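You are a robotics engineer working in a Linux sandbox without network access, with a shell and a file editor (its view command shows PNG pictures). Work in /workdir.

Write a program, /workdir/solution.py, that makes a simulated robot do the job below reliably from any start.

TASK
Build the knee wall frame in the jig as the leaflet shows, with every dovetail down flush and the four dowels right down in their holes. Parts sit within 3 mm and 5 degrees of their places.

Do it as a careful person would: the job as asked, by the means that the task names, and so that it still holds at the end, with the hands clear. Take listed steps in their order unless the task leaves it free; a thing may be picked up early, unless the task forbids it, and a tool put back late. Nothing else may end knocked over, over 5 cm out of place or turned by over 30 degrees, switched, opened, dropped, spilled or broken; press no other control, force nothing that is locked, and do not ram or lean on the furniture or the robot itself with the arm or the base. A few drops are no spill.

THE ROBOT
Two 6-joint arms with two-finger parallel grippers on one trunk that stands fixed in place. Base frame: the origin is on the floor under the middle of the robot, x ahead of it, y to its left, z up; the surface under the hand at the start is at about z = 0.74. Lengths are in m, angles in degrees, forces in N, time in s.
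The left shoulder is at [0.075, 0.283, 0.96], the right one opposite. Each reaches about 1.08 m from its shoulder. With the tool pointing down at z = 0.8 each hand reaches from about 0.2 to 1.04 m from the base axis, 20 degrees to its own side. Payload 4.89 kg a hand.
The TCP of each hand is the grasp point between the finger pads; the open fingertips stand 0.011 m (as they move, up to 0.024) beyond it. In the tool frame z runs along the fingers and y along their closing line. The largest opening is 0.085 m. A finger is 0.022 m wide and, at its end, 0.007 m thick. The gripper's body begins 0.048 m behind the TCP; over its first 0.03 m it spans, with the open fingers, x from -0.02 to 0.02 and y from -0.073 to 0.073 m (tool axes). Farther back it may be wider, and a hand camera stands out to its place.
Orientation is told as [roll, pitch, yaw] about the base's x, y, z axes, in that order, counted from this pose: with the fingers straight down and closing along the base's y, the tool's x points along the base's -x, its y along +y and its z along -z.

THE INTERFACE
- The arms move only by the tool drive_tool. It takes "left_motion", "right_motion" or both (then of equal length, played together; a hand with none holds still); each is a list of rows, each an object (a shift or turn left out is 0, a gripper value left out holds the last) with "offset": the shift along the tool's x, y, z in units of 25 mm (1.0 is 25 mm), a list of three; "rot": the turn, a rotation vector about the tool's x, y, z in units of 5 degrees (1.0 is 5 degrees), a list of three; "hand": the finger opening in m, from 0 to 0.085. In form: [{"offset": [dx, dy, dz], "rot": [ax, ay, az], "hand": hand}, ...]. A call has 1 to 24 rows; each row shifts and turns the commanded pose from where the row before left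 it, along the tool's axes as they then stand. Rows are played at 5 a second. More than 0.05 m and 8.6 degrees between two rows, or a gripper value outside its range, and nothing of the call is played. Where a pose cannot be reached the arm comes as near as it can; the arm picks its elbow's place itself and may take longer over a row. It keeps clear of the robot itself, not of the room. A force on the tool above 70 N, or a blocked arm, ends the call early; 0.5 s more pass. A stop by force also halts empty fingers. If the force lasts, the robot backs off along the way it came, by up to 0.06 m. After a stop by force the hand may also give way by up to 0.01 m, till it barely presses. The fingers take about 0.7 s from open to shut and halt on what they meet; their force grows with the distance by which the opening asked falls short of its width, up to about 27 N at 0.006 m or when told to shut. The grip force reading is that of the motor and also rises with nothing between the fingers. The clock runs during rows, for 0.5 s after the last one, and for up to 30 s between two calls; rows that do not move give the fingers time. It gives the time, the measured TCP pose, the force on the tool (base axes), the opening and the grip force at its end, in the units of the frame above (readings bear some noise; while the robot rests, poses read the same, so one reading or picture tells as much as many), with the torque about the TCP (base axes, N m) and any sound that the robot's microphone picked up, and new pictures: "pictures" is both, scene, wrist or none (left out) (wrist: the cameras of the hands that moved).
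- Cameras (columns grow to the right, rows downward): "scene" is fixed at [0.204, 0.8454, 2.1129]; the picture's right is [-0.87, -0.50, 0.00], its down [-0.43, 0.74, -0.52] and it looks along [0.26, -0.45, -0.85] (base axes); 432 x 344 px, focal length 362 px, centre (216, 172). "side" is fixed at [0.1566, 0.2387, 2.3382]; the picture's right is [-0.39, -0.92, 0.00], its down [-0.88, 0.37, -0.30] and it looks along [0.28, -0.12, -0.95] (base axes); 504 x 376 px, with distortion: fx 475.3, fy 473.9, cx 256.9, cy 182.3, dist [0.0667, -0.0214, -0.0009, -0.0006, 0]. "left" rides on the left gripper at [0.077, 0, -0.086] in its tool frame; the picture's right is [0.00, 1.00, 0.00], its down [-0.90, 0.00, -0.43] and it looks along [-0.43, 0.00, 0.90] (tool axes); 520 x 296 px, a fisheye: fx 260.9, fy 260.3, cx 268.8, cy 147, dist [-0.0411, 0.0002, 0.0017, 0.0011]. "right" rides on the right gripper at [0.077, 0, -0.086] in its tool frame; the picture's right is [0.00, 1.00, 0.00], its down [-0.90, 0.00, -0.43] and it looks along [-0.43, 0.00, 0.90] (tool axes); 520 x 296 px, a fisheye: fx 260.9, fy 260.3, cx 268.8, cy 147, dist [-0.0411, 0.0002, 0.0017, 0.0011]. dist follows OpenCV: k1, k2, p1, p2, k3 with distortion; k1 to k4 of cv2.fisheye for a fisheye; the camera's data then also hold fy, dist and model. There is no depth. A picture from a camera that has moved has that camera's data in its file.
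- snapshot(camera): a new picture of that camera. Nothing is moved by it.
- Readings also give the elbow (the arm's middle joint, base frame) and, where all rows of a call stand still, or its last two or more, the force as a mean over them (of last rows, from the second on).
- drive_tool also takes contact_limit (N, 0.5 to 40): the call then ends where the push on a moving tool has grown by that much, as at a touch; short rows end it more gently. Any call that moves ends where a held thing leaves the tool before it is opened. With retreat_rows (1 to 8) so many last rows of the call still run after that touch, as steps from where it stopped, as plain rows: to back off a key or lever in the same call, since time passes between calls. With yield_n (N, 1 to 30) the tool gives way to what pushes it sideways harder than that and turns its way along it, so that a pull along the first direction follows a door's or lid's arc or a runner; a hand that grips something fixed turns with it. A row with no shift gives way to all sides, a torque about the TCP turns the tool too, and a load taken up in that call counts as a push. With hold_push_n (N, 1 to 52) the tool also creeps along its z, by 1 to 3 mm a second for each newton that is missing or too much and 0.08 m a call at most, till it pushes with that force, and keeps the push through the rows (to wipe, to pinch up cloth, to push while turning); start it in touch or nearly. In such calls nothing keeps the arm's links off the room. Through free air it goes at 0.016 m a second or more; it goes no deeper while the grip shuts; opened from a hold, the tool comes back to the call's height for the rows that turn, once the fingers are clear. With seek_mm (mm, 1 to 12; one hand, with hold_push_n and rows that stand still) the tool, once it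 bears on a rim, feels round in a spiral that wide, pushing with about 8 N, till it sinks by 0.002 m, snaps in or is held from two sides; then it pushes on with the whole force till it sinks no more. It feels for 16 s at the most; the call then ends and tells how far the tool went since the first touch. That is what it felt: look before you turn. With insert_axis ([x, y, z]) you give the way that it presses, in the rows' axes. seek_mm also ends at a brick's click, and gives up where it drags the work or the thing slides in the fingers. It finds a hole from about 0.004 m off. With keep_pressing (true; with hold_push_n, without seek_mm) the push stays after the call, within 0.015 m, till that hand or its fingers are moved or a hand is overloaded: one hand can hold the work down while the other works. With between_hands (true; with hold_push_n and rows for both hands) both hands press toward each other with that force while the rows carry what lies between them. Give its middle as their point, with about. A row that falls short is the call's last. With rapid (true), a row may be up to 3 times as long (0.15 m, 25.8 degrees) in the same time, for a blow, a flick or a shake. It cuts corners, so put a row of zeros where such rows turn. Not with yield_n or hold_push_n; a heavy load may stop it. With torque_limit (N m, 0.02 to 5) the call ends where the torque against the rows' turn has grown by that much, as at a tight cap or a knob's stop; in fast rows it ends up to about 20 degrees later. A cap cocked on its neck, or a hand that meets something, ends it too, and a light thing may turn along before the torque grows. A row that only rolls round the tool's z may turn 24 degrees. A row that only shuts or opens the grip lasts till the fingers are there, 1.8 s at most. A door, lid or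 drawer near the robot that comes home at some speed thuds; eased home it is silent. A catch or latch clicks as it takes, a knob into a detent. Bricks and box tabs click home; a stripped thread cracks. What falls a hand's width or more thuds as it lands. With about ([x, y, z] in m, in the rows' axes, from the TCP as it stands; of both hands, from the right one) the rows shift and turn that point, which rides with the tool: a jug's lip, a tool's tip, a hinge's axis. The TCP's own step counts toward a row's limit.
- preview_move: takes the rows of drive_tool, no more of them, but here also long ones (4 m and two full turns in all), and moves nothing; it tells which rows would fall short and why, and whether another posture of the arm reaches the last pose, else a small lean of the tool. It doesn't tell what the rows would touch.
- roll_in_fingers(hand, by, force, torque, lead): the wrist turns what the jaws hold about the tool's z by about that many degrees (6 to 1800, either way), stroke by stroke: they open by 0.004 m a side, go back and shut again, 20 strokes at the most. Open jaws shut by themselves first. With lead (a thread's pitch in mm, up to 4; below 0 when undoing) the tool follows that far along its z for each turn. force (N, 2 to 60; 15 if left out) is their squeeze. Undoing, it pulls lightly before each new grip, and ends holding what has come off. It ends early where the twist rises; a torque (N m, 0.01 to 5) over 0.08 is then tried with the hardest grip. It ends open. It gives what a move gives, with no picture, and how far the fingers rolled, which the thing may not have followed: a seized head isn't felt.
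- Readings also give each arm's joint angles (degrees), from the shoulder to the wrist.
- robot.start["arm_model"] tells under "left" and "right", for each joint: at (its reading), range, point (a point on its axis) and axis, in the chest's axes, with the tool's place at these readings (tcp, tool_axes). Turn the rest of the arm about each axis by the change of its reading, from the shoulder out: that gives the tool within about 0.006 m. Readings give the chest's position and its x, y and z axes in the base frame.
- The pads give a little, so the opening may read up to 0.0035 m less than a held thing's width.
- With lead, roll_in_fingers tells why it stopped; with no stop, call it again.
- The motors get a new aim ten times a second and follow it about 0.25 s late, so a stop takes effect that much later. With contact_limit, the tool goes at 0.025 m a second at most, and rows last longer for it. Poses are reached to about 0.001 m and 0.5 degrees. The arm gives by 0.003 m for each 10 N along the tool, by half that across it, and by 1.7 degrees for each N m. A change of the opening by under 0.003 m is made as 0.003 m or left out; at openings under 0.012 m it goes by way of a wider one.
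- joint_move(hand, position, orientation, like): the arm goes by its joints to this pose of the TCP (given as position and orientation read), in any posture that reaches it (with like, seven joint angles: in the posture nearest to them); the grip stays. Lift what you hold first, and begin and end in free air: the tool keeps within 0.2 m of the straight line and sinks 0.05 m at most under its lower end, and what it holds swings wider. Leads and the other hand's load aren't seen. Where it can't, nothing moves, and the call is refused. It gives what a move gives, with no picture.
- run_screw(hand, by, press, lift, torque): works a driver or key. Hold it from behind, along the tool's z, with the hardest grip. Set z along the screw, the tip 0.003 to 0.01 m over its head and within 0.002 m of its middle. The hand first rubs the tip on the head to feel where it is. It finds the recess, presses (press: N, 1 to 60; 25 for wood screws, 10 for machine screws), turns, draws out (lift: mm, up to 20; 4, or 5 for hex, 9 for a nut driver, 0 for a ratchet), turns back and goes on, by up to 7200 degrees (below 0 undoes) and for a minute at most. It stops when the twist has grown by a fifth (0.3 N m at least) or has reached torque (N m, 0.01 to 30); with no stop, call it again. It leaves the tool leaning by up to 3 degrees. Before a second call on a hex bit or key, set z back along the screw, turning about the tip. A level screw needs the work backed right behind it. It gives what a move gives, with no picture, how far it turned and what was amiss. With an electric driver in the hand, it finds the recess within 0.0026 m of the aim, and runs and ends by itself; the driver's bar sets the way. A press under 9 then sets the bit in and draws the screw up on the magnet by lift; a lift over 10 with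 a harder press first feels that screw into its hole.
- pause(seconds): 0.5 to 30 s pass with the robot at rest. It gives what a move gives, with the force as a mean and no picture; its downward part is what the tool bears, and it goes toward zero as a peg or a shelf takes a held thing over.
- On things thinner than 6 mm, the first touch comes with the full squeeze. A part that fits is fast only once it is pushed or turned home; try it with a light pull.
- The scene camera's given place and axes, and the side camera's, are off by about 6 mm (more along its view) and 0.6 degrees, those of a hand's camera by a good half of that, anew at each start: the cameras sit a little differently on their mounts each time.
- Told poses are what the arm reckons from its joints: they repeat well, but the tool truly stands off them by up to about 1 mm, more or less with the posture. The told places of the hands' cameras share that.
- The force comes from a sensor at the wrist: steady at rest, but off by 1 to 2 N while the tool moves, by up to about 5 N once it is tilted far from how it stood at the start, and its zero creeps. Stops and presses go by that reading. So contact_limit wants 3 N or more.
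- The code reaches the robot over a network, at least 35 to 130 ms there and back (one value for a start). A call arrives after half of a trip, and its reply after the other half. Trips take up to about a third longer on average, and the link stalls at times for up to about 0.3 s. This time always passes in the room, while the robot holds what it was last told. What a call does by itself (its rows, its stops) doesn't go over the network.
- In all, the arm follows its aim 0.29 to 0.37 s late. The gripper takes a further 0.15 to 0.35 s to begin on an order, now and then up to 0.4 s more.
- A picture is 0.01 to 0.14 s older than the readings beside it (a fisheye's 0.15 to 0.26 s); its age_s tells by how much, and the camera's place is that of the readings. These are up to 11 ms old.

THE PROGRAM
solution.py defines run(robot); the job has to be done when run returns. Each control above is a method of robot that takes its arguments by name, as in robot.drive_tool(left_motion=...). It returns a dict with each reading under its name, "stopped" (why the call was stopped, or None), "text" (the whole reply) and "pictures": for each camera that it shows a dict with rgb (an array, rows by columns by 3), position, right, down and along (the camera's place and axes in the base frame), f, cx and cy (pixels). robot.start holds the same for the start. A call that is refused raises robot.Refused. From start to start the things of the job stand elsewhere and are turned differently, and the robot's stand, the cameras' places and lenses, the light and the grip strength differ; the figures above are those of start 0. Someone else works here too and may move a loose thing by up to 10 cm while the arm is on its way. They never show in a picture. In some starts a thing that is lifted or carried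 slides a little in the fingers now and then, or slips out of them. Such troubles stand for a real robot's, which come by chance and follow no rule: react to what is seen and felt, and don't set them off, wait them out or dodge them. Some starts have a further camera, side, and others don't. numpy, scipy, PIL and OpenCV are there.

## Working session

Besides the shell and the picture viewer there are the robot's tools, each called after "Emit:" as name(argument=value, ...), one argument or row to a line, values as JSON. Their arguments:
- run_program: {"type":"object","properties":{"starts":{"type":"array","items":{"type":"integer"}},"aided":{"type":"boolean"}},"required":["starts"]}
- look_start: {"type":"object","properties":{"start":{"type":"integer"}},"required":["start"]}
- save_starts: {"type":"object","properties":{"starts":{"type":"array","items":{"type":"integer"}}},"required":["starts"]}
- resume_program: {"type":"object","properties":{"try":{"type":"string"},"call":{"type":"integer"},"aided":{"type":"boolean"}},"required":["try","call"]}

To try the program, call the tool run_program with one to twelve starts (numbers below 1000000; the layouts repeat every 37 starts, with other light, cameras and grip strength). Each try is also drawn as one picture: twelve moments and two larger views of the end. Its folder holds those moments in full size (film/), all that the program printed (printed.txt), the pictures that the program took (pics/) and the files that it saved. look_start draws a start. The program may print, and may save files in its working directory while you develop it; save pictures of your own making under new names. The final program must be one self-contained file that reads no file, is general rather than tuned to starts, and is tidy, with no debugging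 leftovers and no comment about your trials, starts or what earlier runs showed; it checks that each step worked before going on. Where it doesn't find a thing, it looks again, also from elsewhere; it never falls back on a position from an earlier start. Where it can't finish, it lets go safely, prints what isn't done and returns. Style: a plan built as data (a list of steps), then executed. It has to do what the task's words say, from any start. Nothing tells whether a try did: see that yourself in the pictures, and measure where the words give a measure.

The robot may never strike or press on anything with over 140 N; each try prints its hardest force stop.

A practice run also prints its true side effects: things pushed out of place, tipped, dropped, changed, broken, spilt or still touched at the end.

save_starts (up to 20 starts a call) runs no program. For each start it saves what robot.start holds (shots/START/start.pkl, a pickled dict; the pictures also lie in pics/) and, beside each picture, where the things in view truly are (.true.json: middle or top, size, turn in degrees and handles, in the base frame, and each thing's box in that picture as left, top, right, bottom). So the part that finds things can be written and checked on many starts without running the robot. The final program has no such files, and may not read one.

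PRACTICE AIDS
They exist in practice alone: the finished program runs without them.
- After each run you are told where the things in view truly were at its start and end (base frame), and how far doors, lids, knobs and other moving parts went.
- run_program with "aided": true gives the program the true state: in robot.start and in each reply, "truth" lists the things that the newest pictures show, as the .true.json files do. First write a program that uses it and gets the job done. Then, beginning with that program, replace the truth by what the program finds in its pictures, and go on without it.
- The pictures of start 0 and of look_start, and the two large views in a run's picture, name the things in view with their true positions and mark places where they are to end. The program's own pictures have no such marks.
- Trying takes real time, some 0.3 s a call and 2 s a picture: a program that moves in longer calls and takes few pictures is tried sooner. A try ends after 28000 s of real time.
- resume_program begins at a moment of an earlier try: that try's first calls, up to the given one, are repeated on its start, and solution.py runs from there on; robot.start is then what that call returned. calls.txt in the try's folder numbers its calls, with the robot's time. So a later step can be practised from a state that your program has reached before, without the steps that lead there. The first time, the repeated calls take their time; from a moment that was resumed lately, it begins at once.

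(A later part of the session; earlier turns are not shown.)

```bash
cd /workdir; L=runs/016_start30/log.txt; n=$(grep -n "right arm does not get" $L | head -1 | cut -d: -f1); sed -n "$((n-10)),$((n))p" $L | cut -c1-170; echo; n=$(grep -n "wall plate is not seen" $L | head -1 | cut -d: -f1); sed -n "$((n-8)),$((n+1))p" $L | cut -c1-200; echo;  n=$(grep -n "dowel is not in the fing" $L | head -1 | cut -d: -f1); sed -n "$((n-9)),$((n))p" $L | cut -c1-170; echo; L=runs/016_start22/log.txt; n=$(grep -n "dowel is not seen in" $L | head -1 | cut -d: -f1); sed -n "$((n-14)),$((n+4))p" $L | cut -c1-200
```

```text
   truth {('locating d', (0.557, 0.35, 0.746), -102.0, 90)}
   route dowel/lying right cost 87 open 0.028 grip [12.2 0.0 17.3][180.0 -55.0 0.0] grasp [525.8 357.3 767.2][-0.0 -35.0 -12.2] seat [435.8 211.0 840.0][0.0 0.0 160.0]
#561 l t1193 n21 [349.2 618.6 1100.2] [0.0 -0.1 0.1] F[-0.3 -0.8 -0.1] T[0.10 -0.03 -0.03] g85.2  
#562 r t1198 n24 [438.3 298.9 900.5] [0.0 -32.2 -11.3] F[-0.2 -1.7 0.4] T[0.18 0.01 0.12] g27.5  
#563 r t1199 n3 [445.1 353.6 888.1] [0.2 -34.1 -12.1] F[-0.5 -1.1 0.5] T[0.10 0.00 0.08] g27.5  
#564 pic right 
   fit  dowel moved [0.15 -0.31 -0.00 -0.00 -0.00 0.11] sup [0.99 0.99] [557.4 350.8 752.0][-0.0 -0.0 167.9] 
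#565 r t1201 n7 [447.3 353.2 884.7] [0.3 -34.1 -12.1] F[-0.3 -1.7 0.4] T[0.18 0.02 0.13] g27.5  
#566 r t1202 n6 [447.3 353.2 884.9] [0.3 -34.1 -12.1] F[-0.3 -1.5 0.4] T[0.16 0.01 0.12] g27.5  
#567 r t1203 n6 [447.2 353.2 884.8] [0.3 -34.1 -12.1] F[-0.3 -1.5 0.4] T[0.16 0.02 0.12] g27.5  
!! Setback: the right arm does not get to its goal.

#90 l t206 n2 [443.5 49.4 837.8] [-0.3 -0.3 89.8] F[-0.3 -0.6 -5.1] T[0.10 -0.04 0.02] g38.1  
#91 l t209 n14 [443.7 48.4 803.4] [0.1 -0.3 90.1] F[-0.8 -0.2 -4.8] T[0.02 -0.13 0.01] g38.1 {'contact_limit': 11} stopped in row 14 (left hand): the force on the tool changed by as much as was asked;
#92 pic left [('wall ', [0.444, 0.049, 0.784], -90.0, 0)]
   fit held wall plate moved [0.01 -0.61 0.24 -0.00 -0.07 -0.17] sup [0.94 0.98] [443.2 49.6 815.4][-0.0 -0.0 -90.2] tool [-1.2 0.6 -12.0][180.0 0.3 0.2]
#93 l t211 n2 [443.9 48.5 803.4] [0.0 -0.3 90.0] F[-0.2 0.0 0.0] T[-0.01 -0.03 0.00] g48.8  
#94 l t214 n8 [444.3 47.6 944.0] [0.0 -0.3 90.0] F[-0.4 0.2 -0.3] T[-0.03 -0.04 -0.02] g48.8  
#95 pic left [('wall ', [0.444, 0.049, 0.784], -90.0, 0)]
   fit  wall plate moved [0.82 -0.45 0.89 -0.03 -0.20 -0.18] sup [0.80 1.00] [443.5 49.1 815.9][-0.0 -0.2 -90.2] 
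!! Setback: the wall plate is not seen in its place.
== wall plate at (-0.181, +0.000) in the jig

   found dowel/lying[801.2 374.8 752.0][0.0 0.0 -179.9][1.00 1.00] unknown [] missing []
   truth {('locating d', (0.801, 0.375, 0.746), -90.0, 90)}
   route dowel/lying left cost 22 open 0.028 grip [12.7 0.0 15.5][180.0 -45.0 0.0] grasp [766.7 374.7 766.0][-0.0 -45.0 0.1] seat [813.8 211.1 840.0][0.0 -0.0 -100.0]
#458 l t983 n22 [668.6 375.1 864.5] [0.2 -45.4 0.0] F[-1.7 -0.1 -1.5] T[0.03 -0.33 0.00] g27.5  
#459 pic left 
   fit  dowel moved [1.10 -0.03 -0.00 -0.00 -0.00 0.07] sup [0.99 0.99] [800.1 374.8 752.0][-0.0 -0.0 -179.8] 
#460 l t986 n6 [733.6 374.6 797.4] [0.2 -45.1 0.0] F[-2.0 -0.3 -0.9] T[0.03 -0.28 0.03] g27.5  
#461 l t988 n10 [765.2 374.5 765.7] [-0.1 -44.7 0.2] F[-2.4 -0.8 -1.2] T[0.07 -0.39 0.07] g27.5 {'contact_limit': 8} 
#462 l t990 n2 [765.2 374.6 765.6] [-0.2 -44.6 0.3] F[-2.2 -0.5 -1.1] T[0.03 -0.35 0.03] g0.0  
!! Setback: the dowel is not in the fingers.

   fit held dowel moved [0.84 -0.09 -0.66 -0.03 -0.16 0.00] sup [0.45 0.98] [770.9 -160.1 835.8][0.1 12.0 -0.1] tool [-5.5 -0.1 5.8][180.0 -11.8 180.0]
#369 r t797 n2 [765.4 -160.0 841.7] [0.1 0.2 -0.1] F[-1.1 1.0 1.0] T[-0.14 -0.15 0.05] g27.5  
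#370 r t799 n9 [765.2 -160.4 977.9] [0.1 0.2 -0.1] F[-1.4 0.1 0.6] T[-0.03 -0.18 0.01] g27.5  
#371 r t801 n3 [725.2 -159.9 930.5] [0.1 0.3 -0.1] F[-1.3 0.1 0.4] T[-0.01 -0.17 0.04] g84.7  
#372 pic right [('locat', [0.764, -0.161, 0.807], -110.0, 0)]
   fit  dowel moved [0.07 0.30 -0.18 0.00 -0.00 0.00] sup [0.97 0.77] [764.7 -159.7 843.9][-0.0 -0.0 0.0] 
#373 r t805 n3 [764.2 -159.5 917.5] [0.1 0.0 -0.1] F[-1.0 1.0 0.2] T[-0.13 -0.13 0.02] g0.0  
#374 r t806 n3 [764.7 -160.0 877.4] [0.1 0.0 -0.1] F[-1.3 0.0 1.3] T[-0.01 -0.17 0.02] g0.0  
#375 r t809 n18 [765.2 -160.2 864.2] [-0.1 -0.2 0.2] F[-1.6 1.0 2.4] T[-0.10 -0.07 0.03] g0.0 {'contact_limit': 18} stopped in row 10 (right hand): the force on the tool changed by as much as was aske
#376 r t810 n3 [764.6 -160.9 913.8] [-0.1 -0.2 0.2] F[-0.4 0.6 -0.2] T[-0.08 -0.05 0.02] g0.0  
#377 r t812 n3 [765.2 -159.8 929.9] [-0.1 -0.2 0.2] F[-0.5 -0.2 0.7] T[0.04 -0.08 0.02] g0.0  
#378 r t813 n3 [723.6 -160.2 929.9] [0.3 -0.1 0.2] F[-0.4 0.3 -0.2] T[-0.02 -0.03 0.00] g85.3  
#379 pic right [('locat', [0.764, -0.161, 0.807], -110.0, 0)]
   fit  dowel moved [0.03 0.07 0.15 0.00 -0.00 -0.00] sup [0.97 0.98] [764.6 -159.9 844.2][-0.0 -0.0 0.0] 
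!! Setback: the dowel is not seen in its place.
== dowel at (+0.189, -0.161) in the jig
#380 r t815 n2 [725.0 -161.4 929.9] [-0.4 -0.1 -0.3] F[-0.5 0.7 0.7] T[-0.09 -0.05 0.01] g85.3  
#381 pic right [('locat', [0.764, -0.161, 0.807], -110.0, 0)]
   fit  dowel moved [-0.00 0.91 0.11 -0.00 -0.00 -0.00] sup [0.97 0.98] [764.6 -160.0 843.2][-0.0 -0.0 0.0] 
```

```bash
cd /workdir; ls; wc -l src/*.py; cat src/a_geo.py
```

```text
__pycache__
hk.sh
main.py
mk.sh
old
pics
runs
shots
solution.py
src
start0
tmp
  454 src/a_geo.py
  536 src/b_vis.py
  139 src/c_arm.py
  681 src/d_job.py
   66 src/devtail.py
   51 src/harness.py
   28 src/stat.py
 1955 total
"""Builds the dovetailed knee wall frame in its jig and sets its four dowels.

Everything is found and measured with the two hand cameras, by fitting the known shapes of the
things to the edges in the pictures. Poses are 4 x 4 matrices, lengths are in m and angles in
degrees. A thing's origin is the middle of its top, with x along it and z up.
"""
from collections import Counter
from copy import copy
from dataclasses import dataclass, replace
from functools import cached_property
from itertools import islice, product

import cv2
import numpy as np
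from scipy import ndimage
from scipy.spatial.transform import Rotation

TABLE = 0.74
WIDTH, HEIGHT, TAIL = 0.038, 0.063, 0.0145
BOARD = TABLE + 0.012
FRAME_TOP = BOARD + HEIGHT
DOWEL_RADIUS, DOWEL_LENGTH, DOWEL_CHAMFER = 0.006, 0.065, 0.002
HOLE_RADIUS, HOLE_DEPTH = 0.0064, 0.040
RACKED_DOWEL_TOP = TABLE + 0.070
WIDE_OPEN = 0.085
TRAVEL_HEIGHT = TABLE + 0.19
HAND_LENGTH, LOWEST_WRIST, NEAREST_WRIST = 0.249, TABLE + 0.12, 0.28
LOOK_BACK = 0.14
ROLL_ANGLE = 64
ATTEMPTS, SEARCHES = 10, 2


# ---------------------------------------------------------------- poses

def pose(x=0.0, y=0.0, z=0.0, roll=0.0, pitch=0.0, yaw=0.0):
    return compose(Rotation.from_euler("xyz", [roll, pitch, yaw], degrees=True).as_matrix(), (x, y, z))


def compose(rotation, position):
    matrix = np.eye(4)
    matrix[:3, :3], matrix[:3, 3] = rotation, position
    return matrix


def twisted(twist):
    """The pose for a shift (three values) and a rotation vector in degrees (three more)."""
    return compose(cv2.Rodrigues(np.radians(twist[3:]))[0], twist[:3])


def twist_between(start, end):
    step = inverse(start) @ end
    return np.r_[step[:3, 3], Rotation.from_matrix(step[:3, :3]).as_rotvec(degrees=True)]


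def inverse(matrix):
    return compose(matrix[:3, :3].T, -matrix[:3, :3].T @ matrix[:3, 3])


def apply(matrix, points):
    return np.asarray(points) @ matrix[:3, :3].T + matrix[:3, 3]


def raised(matrix, rise):
    return pose(z=rise) @ matrix


def unit(vectors):
    return vectors / (np.linalg.norm(vectors, axis=-1, keepdims=True) + 1e-12)


def ramp(values, low, high):
    return np.clip((values - low) / (high - low), 0, 1)


def wrap(angle):
    return (angle + 180) % 360 - 180


def heading(matrix):
    return np.degrees(np.arctan2(matrix[1, 0], matrix[0, 0]))


FINGERS_DOWN = pose(pitch=180)


# ---------------------------------------------------------------- room for the hand

def box(low, high, frame=np.eye(4)):
    """A box as the pose of its middle and its half sizes."""
    return frame @ pose(*np.add(low, high) / 2), np.subtract(high, low) / 2


def box_points(low, high, spacing):
    counts = np.ceil(np.subtract(high, low) / spacing).astype(int) + 1
    return np.array(list(product(*map(np.linspace, low, high, counts))))


def fingertip_reach(opening):
    """How far the fingertips stand beyond the TCP."""
    return 0.024 - 0.0572 * (0.995 - np.sqrt(1 - (opening / 0.1144 - 0.1) ** 2))


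FINGER_SECTIONS = [(0, 0.007, 0.011), (0.006, 0.0125, 0.012), (0.009, 0.014, 0.012), (0.018, 0.014, 0.012),
                   (0.028, 0.014, 0.012), (0.037, 0.014, 0.012), (0.041, 0.0195, 0.013), (0.047, 0.031, 0.014)]
PALM_POINTS = np.vstack([box_points((-0.018, -0.07, -0.078), (0.018, 0.07, -0.048), 0.02),
                         box_points((-0.04, -0.04, -0.25), (0.04, 0.04, -0.08), 0.04),
                         box_points((0.045, -0.03, -0.12), (0.1, 0.03, -0.07), 0.03)])


def hand_points(opening):
    """Points all over the hand and its camera, in the tool's frame."""
    tip = fingertip_reach(opening)
    fingers = [(k * half_width, side * (opening / 2 + share * thickness), tip - back)
               for (back, thickness, half_width), k, side, share
               in product(FINGER_SECTIONS, (-1, 0, 1), (1, -1), (0, 0.5, 1))]
    return np.vstack([fingers, PALM_POINTS])


class Obstacles:
    """The boxes that some things fill, widened by a berth."""

    def __init__(self, things, berth=0.0):
        boxes = [(inverse(thing.pose @ middle), half + (berth, berth, 0))
                 for thing in things for middle, half in thing.shape.boxes]
        self.frames, self.halves = map(np.array, zip(*boxes))

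    def distances(self, points):
        """How far each point is from the nearest box; below zero inside one."""
        local = points @ self.frames[:, :3, :3].mT + self.frames[:, None, :3, 3]
        return (np.abs(local) - self.halves[:, None]).max(axis=2).min(axis=0)

    def hide(self, eye, points):
        """Which of the points cannot be seen from the eye."""
        ends = np.vstack([eye, points + 0.004 * unit(eye - points)])
        hidden = np.zeros(len(points), bool)
        for frame, half in zip(self.frames, self.halves):
            local = apply(frame, ends)
            low, high = ((side * half - local[0]) / (local[1:] - local[0] + 1e-12) for side in (1, -1))
            enters, leaves = np.minimum(low, high).max(axis=1), np.maximum(low, high).min(axis=1)
            hidden |= np.maximum(enters, 0) < np.minimum(leaves, 1)
        return hidden

    def room(self, tool, points):
        """The least gap between points that ride with the tool and the boxes or the table."""
        points = apply(tool, points)
        return min(self.distances(points).min(), points[:, 2].min() - TABLE)


# ---------------------------------------------------------------- shapes

@dataclass
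class Edges:
    """Points on a thing's edges as one camera sees them, in the thing's own frame."""
    points: np.ndarray
    along: np.ndarray
    outward: np.ndarray
    weight: np.ndarray
    crosswise: np.ndarray


@dataclass(eq=False)
class Hold:
    """A way to take a thing: the tool's pose in the thing's frame, and the carried shape's in the tool's.

    The fingers come with the opening and shut to the span; the margin is the room that they need.
    """
    cost: float
    tool: np.ndarray
    opening: float
    span: float
    margin: float
    carried: object = None
    grip: np.ndarray = None

    def __post_init__(self):
        if self.grip is None:
            self.grip = inverse(self.tool)


def trace(corners, spacing=0.003):
    """Points and directions along a closed outline that runs anticlockwise round the material."""
    points, along = [], []
    for start, end in zip(corners, np.roll(corners, -1, axis=0)):
        length = np.linalg.norm(end - start)
        count = max(1, int((length - 0.003) / spacing))
        margin = min(0.0015 / length, 0.4)
        share = margin + (np.arange(count) + 0.5) / count * (1 - 2 * margin)
        points.append(start + share[:, None] * (end - start))
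        along.append(np.tile((end - start) / length, (count, 1)))
    points, along = (np.pad(np.vstack(rows), ((0, 0), (0, 1))) for rows in (points, along))
    return points, along, np.cross(along, [0, 0, 1])


class Bar:
    """A timber as it lies, known by the outline of its upper face."""
    colour, contrast, push, sink = (1, 0, 0), 0.10, 11, 0.004

    def __init__(self, name, body, length, width, height, outline):
        self.name, self.body, self.length, self.width, self.height = name, body, length, width, height
        self.boxes = [box((-length / 2, -width / 2, -height), (length / 2, width / 2, 0))]
        self.points, self.along, self.outward = trace(np.array(outline))
        self.crosswise = np.abs(self.points[:, 1]) < width / 2 - 1e-4
        self.end_holds = self.holds_at((body / 2 - 0.012, 0.012 - body / 2), (0, 20, -20), (0,))
        beside = [pose(end * (length / 2 + 0.017), 0, fingertip_reach(0) + 0.016 - height, yaw=flip) @ FINGERS_DOWN
                  for end, flip in product((1, -1), (0, 180))]
        self.pushes = [Hold(400, tool, 0, 0, 0.002) for tool in beside]

    def edges(self, eye):
        """Where a side shows beyond the outline the edge is weaker and counts less."""
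        sight = eye - self.points
        side_angle = self.height * np.sum(sight * self.outward, axis=1) / np.sum(sight ** 2, axis=1)
        weight = np.select([side_angle < 0.003, side_angle < 0.014], [1.0, 0.05], 0.4)
        return Edges(self.points, self.along, self.outward, weight, self.crosswise)

    def holds_at(self, shifts, tilts=range(-20, 51, 10), rolls=(0, 10, -10, 18, -18)):
        """Leaning the hand gains reach. Narrow or shallow holds are for where other things are close."""
        styles = [(0, 0.012, 0.011, 0.003), (25, 0.012, 0.005, 0.001), (40, 0, 0.005, 0.0005), (120, 0, 0.005, -0.004)]
        holds = []
        for (cost, depth, play, margin), shift, tilt, roll in product(styles, shifts, tilts, rolls):
            if abs(shift) < self.body / 2 - 0.01 and not (roll and (cost or shift != shifts[0])):
                tool = pose(shift, 0, -depth * np.cos(np.radians(tilt)) ** 2, pitch=tilt) @ FINGERS_DOWN
                cost += abs(tilt) + 6 * abs(roll) + 1000 * min(abs(shift), 0.05)
                holds += [Hold(cost, turned @ pose(roll=roll), self.width + play, self.width, margin, grip=inverse(turned))
                          for turned in (tool, pose(yaw=180) @ tool)]
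        return holds


class Timber(Bar):
    """An upright member of the frame; sockets are given as (place along it, side)."""

    def __init__(self, name, body, sockets=(), tails=True):
        self.kind, self.sockets, self.tails = self, sockets, tails
        outline = np.vstack([self._half(body / 2, 1), -self._half(body / 2, -1)])
        super().__init__(name, body, body + 2 * TAIL * tails, WIDTH, HEIGHT, outline)
        self.symmetries = (0,) if sockets else (0, 180)
        self.holds = self.holds_at((0, 0.012, -0.012, 0.025, -0.025, 0.045, -0.045))
        self.on_side, self.upside_down = Toppled(self, HEIGHT, WIDTH), Toppled(self, WIDTH, HEIGHT)

    def _half(self, end, side):
        face, floor = WIDTH / 2, WIDTH / 2 - 0.0153
        corners = [(end, face)]
        for x in sorted((x * side for x, s in self.sockets if s == side), reverse=True):
            corners += [(x + 0.0087, face), (x + 0.0127, floor), (x - 0.0127, floor), (x - 0.0087, face)]
        corners.append((-end, face))
        if self.tails:
            corners += [(-end, 0.008), (-end - TAIL, 0.012), (-end - TAIL, -0.012), (-end, -0.008)]
        return np.array(corners)


class Toppled(Bar):
    """A timber that lies upside down, or on its side with its top toward +y."""
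    symmetries = (0,)

    def __init__(self, timber, width, height):
        self.kind, end, face = timber, timber.body / 2, width / 2
        foot = end - 0.0025 * timber.tails
        if width > height and timber.tails:
            half = [(foot, -face), (end, 0.018 - face), (end, face - 0.04), (end + TAIL, face - 0.037), (end + TAIL, face)]
        else:
            half = [(foot, -face), (foot, face)]
        super().__init__(timber.name, timber.body, timber.length, width, height, half + [(-x, y) for x, y in half[::-1]])
        self.points[np.abs(self.points[:, 0]) > end + 1e-4, 2] = -0.008
        shifts = (0.024, -0.024, 0.045, -0.045) if timber.sockets else (0, 0.012, -0.012, 0.025, -0.025)
        self.holds = self.holds_at(shifts)
        tips = [pose(shifts[0] * side, 0, fingertip_reach(width) - 0.011, yaw=flip) @ FINGERS_DOWN
                for side, flip in product((1, -1), (0, 180))]
        self.fingertip_holds = [Hold(0, tool, width + 0.008, width, 0.001) for tool in tips]


class Jig:
    """The board with its twelve chamfered stops and the rack; the origin is the middle of the frame's top."""
    colour, contrast = (1, 0, -1), 0.15
    stops = [(a * x, b * y, wide, long) for a in (1, -1) for b in (1, -1) for x, y, wide, long in
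             [(0.2106, 0.160, 0.02, 0.06), (0.1514, 0.161, 0.02, 0.036), (0.181, 0.2507, 0.032, 0.02)]]
    profile = np.array([(0.0, -0.063), (0.0, -0.049), (0.0035, -0.041)])

    def __init__(self):
        square = np.array([(1, 1), (-1, 1), (-1, -1), (1, -1)]) / 2
        self.outlines = [square * (wide, long) + (x, y) for x, y, wide, long in self.stops]
        self.points, self.along, self.outward = map(np.vstack, zip(*map(trace, self.outlines)))
        self.boxes = [box((*outline[2], -0.075), (*outline[0], -0.041)) for outline in self.outlines]
        self.boxes += [box((-0.229, -0.27, -0.1), (0.229, 0.27, -0.063)), box((0.25, -0.225, -0.1), (0.29, -0.035, -0.043))]

    def edges(self, eye):
        rings = np.array([self.points - inset * self.outward + (0, 0, z) for inset, z in self.profile])
        sight = rings - eye
        outermost = np.argmax(np.sum(sight * self.outward, axis=2) / -sight[..., 2], axis=0)
        points = rings[outermost, np.arange(len(outermost))]
        return Edges(points, self.along, self.outward, np.where(outermost, 1.0, 0.1), self.along[:, 0] != 0)


class Dowel:
    """A standing dowel, known by its silhouette down to the depth to which it is exposed."""
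    name, colour, contrast, push, sink = "dowel", (1, -1.15, 0), 0.05, 9, 0.004
    length = width = 2 * DOWEL_RADIUS
    body, height = length, DOWEL_LENGTH
    symmetries = range(0, 360, 20)
    boxes = [box((-DOWEL_RADIUS, -DOWEL_RADIUS, -DOWEL_LENGTH), (DOWEL_RADIUS, DOWEL_RADIUS, 0))]

    def __init__(self, exposed, kind=None):
        self.exposed, self.kind = exposed, kind or self
        self.holds = [self._hold(tilt, turn) for tilt, turn in product(range(-20, 51, 10), self.symmetries)]

    def _hold(self, tilt, turn):
        """So shallow that the fingertips clear the frame when the dowel is right down."""
        depth = 0.0225 - 0.010 * np.cos(np.radians(tilt)) - 0.011 * abs(np.sin(np.radians(tilt)))
        tool = pose(z=-depth, pitch=tilt) @ FINGERS_DOWN @ pose(z=-0.014)
        return Hold(abs(tilt), pose(yaw=turn) @ tool, 0.028, self.width, 0.001, self.kind, inverse(tool))

    def edges(self, eye):
        toward, off_axis = np.arctan2(eye[1], eye[0]), np.hypot(eye[0], eye[1])
        graze, heights = np.arccos(DOWEL_RADIUS / max(off_axis, DOWEL_RADIUS)), -np.arange(0.004, self.exposed - 0.003, 0.002)
        rows = [(toward + side * graze, DOWEL_RADIUS, z, 0) for side, z in product((1, -1), heights)]
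        for end, z in [(1, 0)] + [(-1, -DOWEL_LENGTH)] * (self.exposed >= DOWEL_LENGTH):
            beyond = end * (eye[2] - z)
            inset = DOWEL_CHAMFER * (abs(beyond) < off_axis)
            rows += [(toward + np.pi * (beyond > 0) + arc, DOWEL_RADIUS - inset, z - end * (DOWEL_CHAMFER - inset), end)
                     for arc in np.linspace(-1, 1, 9)]
        angle, radius, z, end = np.array(rows).T
        x, y, at_end = np.cos(angle), np.sin(angle), end != 0
        along = np.where(at_end[:, None], np.c_[-y, x, 0 * x], [0, 0, 1])
        return Edges(np.c_[radius * x, radius * y, z], along, unit(np.c_[x, y, end]), np.where(at_end, 1, 0.3), at_end)


class LyingDowel:
    """A dowel on its side.

    Taken near an end with the hand at a slant, it can be stood up in the air. Any other hold only
    serves to lay it somewhere else, and where there is room for none it is pushed along by its end.
    """
    name, colour, contrast, push, sink = Dowel.name, Dowel.colour, Dowel.contrast, 5, -0.002
    length, width, height = DOWEL_LENGTH, 2 * DOWEL_RADIUS, 2 * DOWEL_RADIUS
    boxes = [box((-length / 2, -DOWEL_RADIUS, -height), (length / 2, DOWEL_RADIUS, 0))]
    standing = pose(length / 2, 0, -DOWEL_RADIUS, pitch=90)

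    def __init__(self, kind):
        self.kind, self.slanted_holds, self.holds, self.end_holds, self.pushes = kind, [], [], [], []
        for turn, flip, (cost, play) in product((0, 180), (0, 180), [(0, 0.016), (30, 0.007)]):
            for slant in (55, 45, 35):
                tool = self._tool(0.0095 + 0.011 * np.cos(np.radians(slant)), slant, flip, self.width)
                self.slanted_holds.append(Hold(cost + abs(slant - 50), pose(yaw=turn) @ tool, self.width + play,
                                               self.width, 0.0005, kind, inverse(tool) @ self.standing))
            for x, slant, z in product((0, 0.012, 0.025), (0, 15, 30, -15), (-0.004, 0)):
                tool = pose(z=z, yaw=turn) @ self._tool(x, slant, flip, self.width)
                self.holds.append(Hold(cost + abs(slant) + 500 * x + 2000 * z, tool, self.width + play, self.width, 0.0005))
            for y, lean in product((0, 0.004, 0.007), (0, 10, 18)):
                tool = pose(yaw=turn + 90) @ self._tool(y, lean, flip, self.length)
                self.holds.append(Hold(cost + lean + 3000 * y + 20, tool, self.length + play, self.length, 0.0005))
        for turn, y, z, yaw in product((0, 180), (0, 0.005, -0.005), (0.001, 0.005), range(0, 360, 90)):
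            tool = pose(yaw=turn) @ pose(self.length / 2 + 0.016, y, z, yaw=yaw) @ self._tool(0, 0, 0, 0)
            self.pushes.append(Hold(2000 * (abs(y) + z), tool, 0, 0, 0.0005))

    def _tool(self, x, lean, flip, span):
        """The tool with the fingertips at x and their lower corners just off the floor."""
        z = 0.001 + 0.011 * abs(np.sin(np.radians(lean))) - self.height
        return pose(x, 0, z, pitch=lean) @ FINGERS_DOWN @ pose(z=-fingertip_reach(span), yaw=flip)

    def edges(self, eye):
        edges, turn = self.kind.edges(apply(inverse(self.standing), eye)), self.standing[:3, :3].T
        return Edges(apply(self.standing, edges.points), edges.along @ turn, edges.outward @ turn,
                     edges.weight, edges.crosswise)


class Hole:
    """The mouth of a dowel hole."""
    colour, contrast = (-1, 0, 0), 0.15

    def edges(self, eye):
        angle = np.linspace(0, 2 * np.pi, 24, endpoint=False)
        radial = np.c_[np.cos(angle), np.sin(angle), 0 * angle]
        return Edges(radial * HOLE_RADIUS, np.cross([0, 0, 1], radial), radial, np.ones(24), np.arange(24) % 2 > 0)


class Leaflet:
    """The front of the leaflet, an A3 tent card; the origin is the middle of its lower edge."""
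    colour, contrast = (0, 0, 1), 0.08
    half_width, slope = 0.21, np.array([0.097, 0, 0.28])
    boxes = [box((-0.005, -0.215, -0.1), (0.2, 0.215, 0.3), pose(pitch=19.1))]

    def edges(self, eye):
        runs = [((0, -self.half_width, 0.005), (0, 2 * self.half_width, 0), (-1, 0, 0))]
        runs += [((0, side * self.half_width, 0), 0.7 * self.slope, (0, side, 0)) for side in (1, -1)]
        share = np.linspace(0.05, 0.95, 20)
        points = np.vstack([start + np.outer(share, run) for start, run, _ in runs])
        along, outward = (np.repeat([run[k] for run in runs], len(share), axis=0) for k in (1, 2))
        return Edges(points, unit(along), outward, np.ones(len(points)), outward[:, 1] != 0)


PLATE = Timber("wall plate", 0.480, [(x, 1) for x in (-0.221, -0.101, 0, 0.101, 0.221)], tails=False)
END_STUD = Timber("end stud", 0.323, [(0, 1)])
JAMB_STUD = Timber("jamb stud", 0.323, [(0, 1), (-0.088, -1), (0.088, -1)])
HATCH_RAIL = Timber("hatch rail", 0.163, [(0, 1)])
NOGGING = Timber("nogging", 0.081)
JACK_STUD = Timber("jack stud", 0.054)
DOWEL = Dowel(DOWEL_LENGTH)
RACKED_DOWEL, SET_DOWEL = Dowel(0.038, DOWEL), Dowel(DOWEL_LENGTH - HOLE_DEPTH, DOWEL)
LYING_DOWEL, JIG, HOLE, LEAFLET = LyingDowel(DOWEL), Jig(), Hole(), Leaflet()

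ON_THE_TABLE = (0.02, 0.02, 1e-5, 0.01, 0.01, 10)
ANY_WAY = (0.004, 0.004, 0.002, 2, 1, 3)


@dataclass(eq=False)
class Thing:
    """A shape at a pose. Slack is how far a fit may move it, as a twist in its own frame."""
    shape: object
    pose: np.ndarray
    slack: tuple = ON_THE_TABLE
    support: tuple = (0.0, 0.0)


def bulk(shape, inset=0.0):
    """Points all through a part, in its own frame."""
    middle, half = shape.boxes[0]
    return apply(middle, box_points(inset - half, half - inset, 0.03))


def level_under(thing):
    """The height of the table or of the board if the thing lies flat on it, else None."""
    corners = footprint(thing)[:, 2] - thing.shape.height
    return next((level for level in (TABLE, BOARD) if np.abs(corners - level).max() < 0.004), None)


def footprint(thing, margin=0.0):
    square = np.array([(1, 1, 0), (-1, 1, 0), (-1, -1, 0), (1, -1, 0)])
    return apply(thing.pose, square * (thing.shape.length / 2 + margin, thing.shape.width / 2 + margin, 0))


# ---------------------------------------------------------------- the plan

@dataclass(eq=False)
class Step:
    """One part to set, with its place relative to the middle of the frame's top."""
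    shape: object
    x: float
    y: float
    yaw: float = 0.0

    def __str__(self):
        return f"{self.shape.name} at ({self.x:+.3f}, {self.y:+.3f}) in the jig"


def build_plan():
    """The leaflet's order. A timber's sockets (the jamb's single one) face its own +y."""
    return [
        Step(PLATE, 0.181, 0, 90), Step(PLATE, -0.181, 0, -90),
        Step(END_STUD, 0, -0.221, 0), Step(END_STUD, 0, 0.221, 180),
        Step(JAMB_STUD, 0, -0.101, 180), Step(JAMB_STUD, 0, 0.101, 0),
        Step(NOGGING, 0, -0.161, 90), Step(NOGGING, 0, 0.161, 90),
        Step(HATCH_RAIL, 0.088, 0, -90), Step(HATCH_RAIL, -0.088, 0, 90),
        Step(JACK_STUD, 0.1345, 0, 0), Step(JACK_STUD, -0.1345, 0, 0),
        Step(DOWEL, -0.189, -0.161), Step(DOWEL, 0.189, -0.161),
        Step(DOWEL, 0.189, 0.161), Step(DOWEL, -0.189, 0.161),
    ]
```

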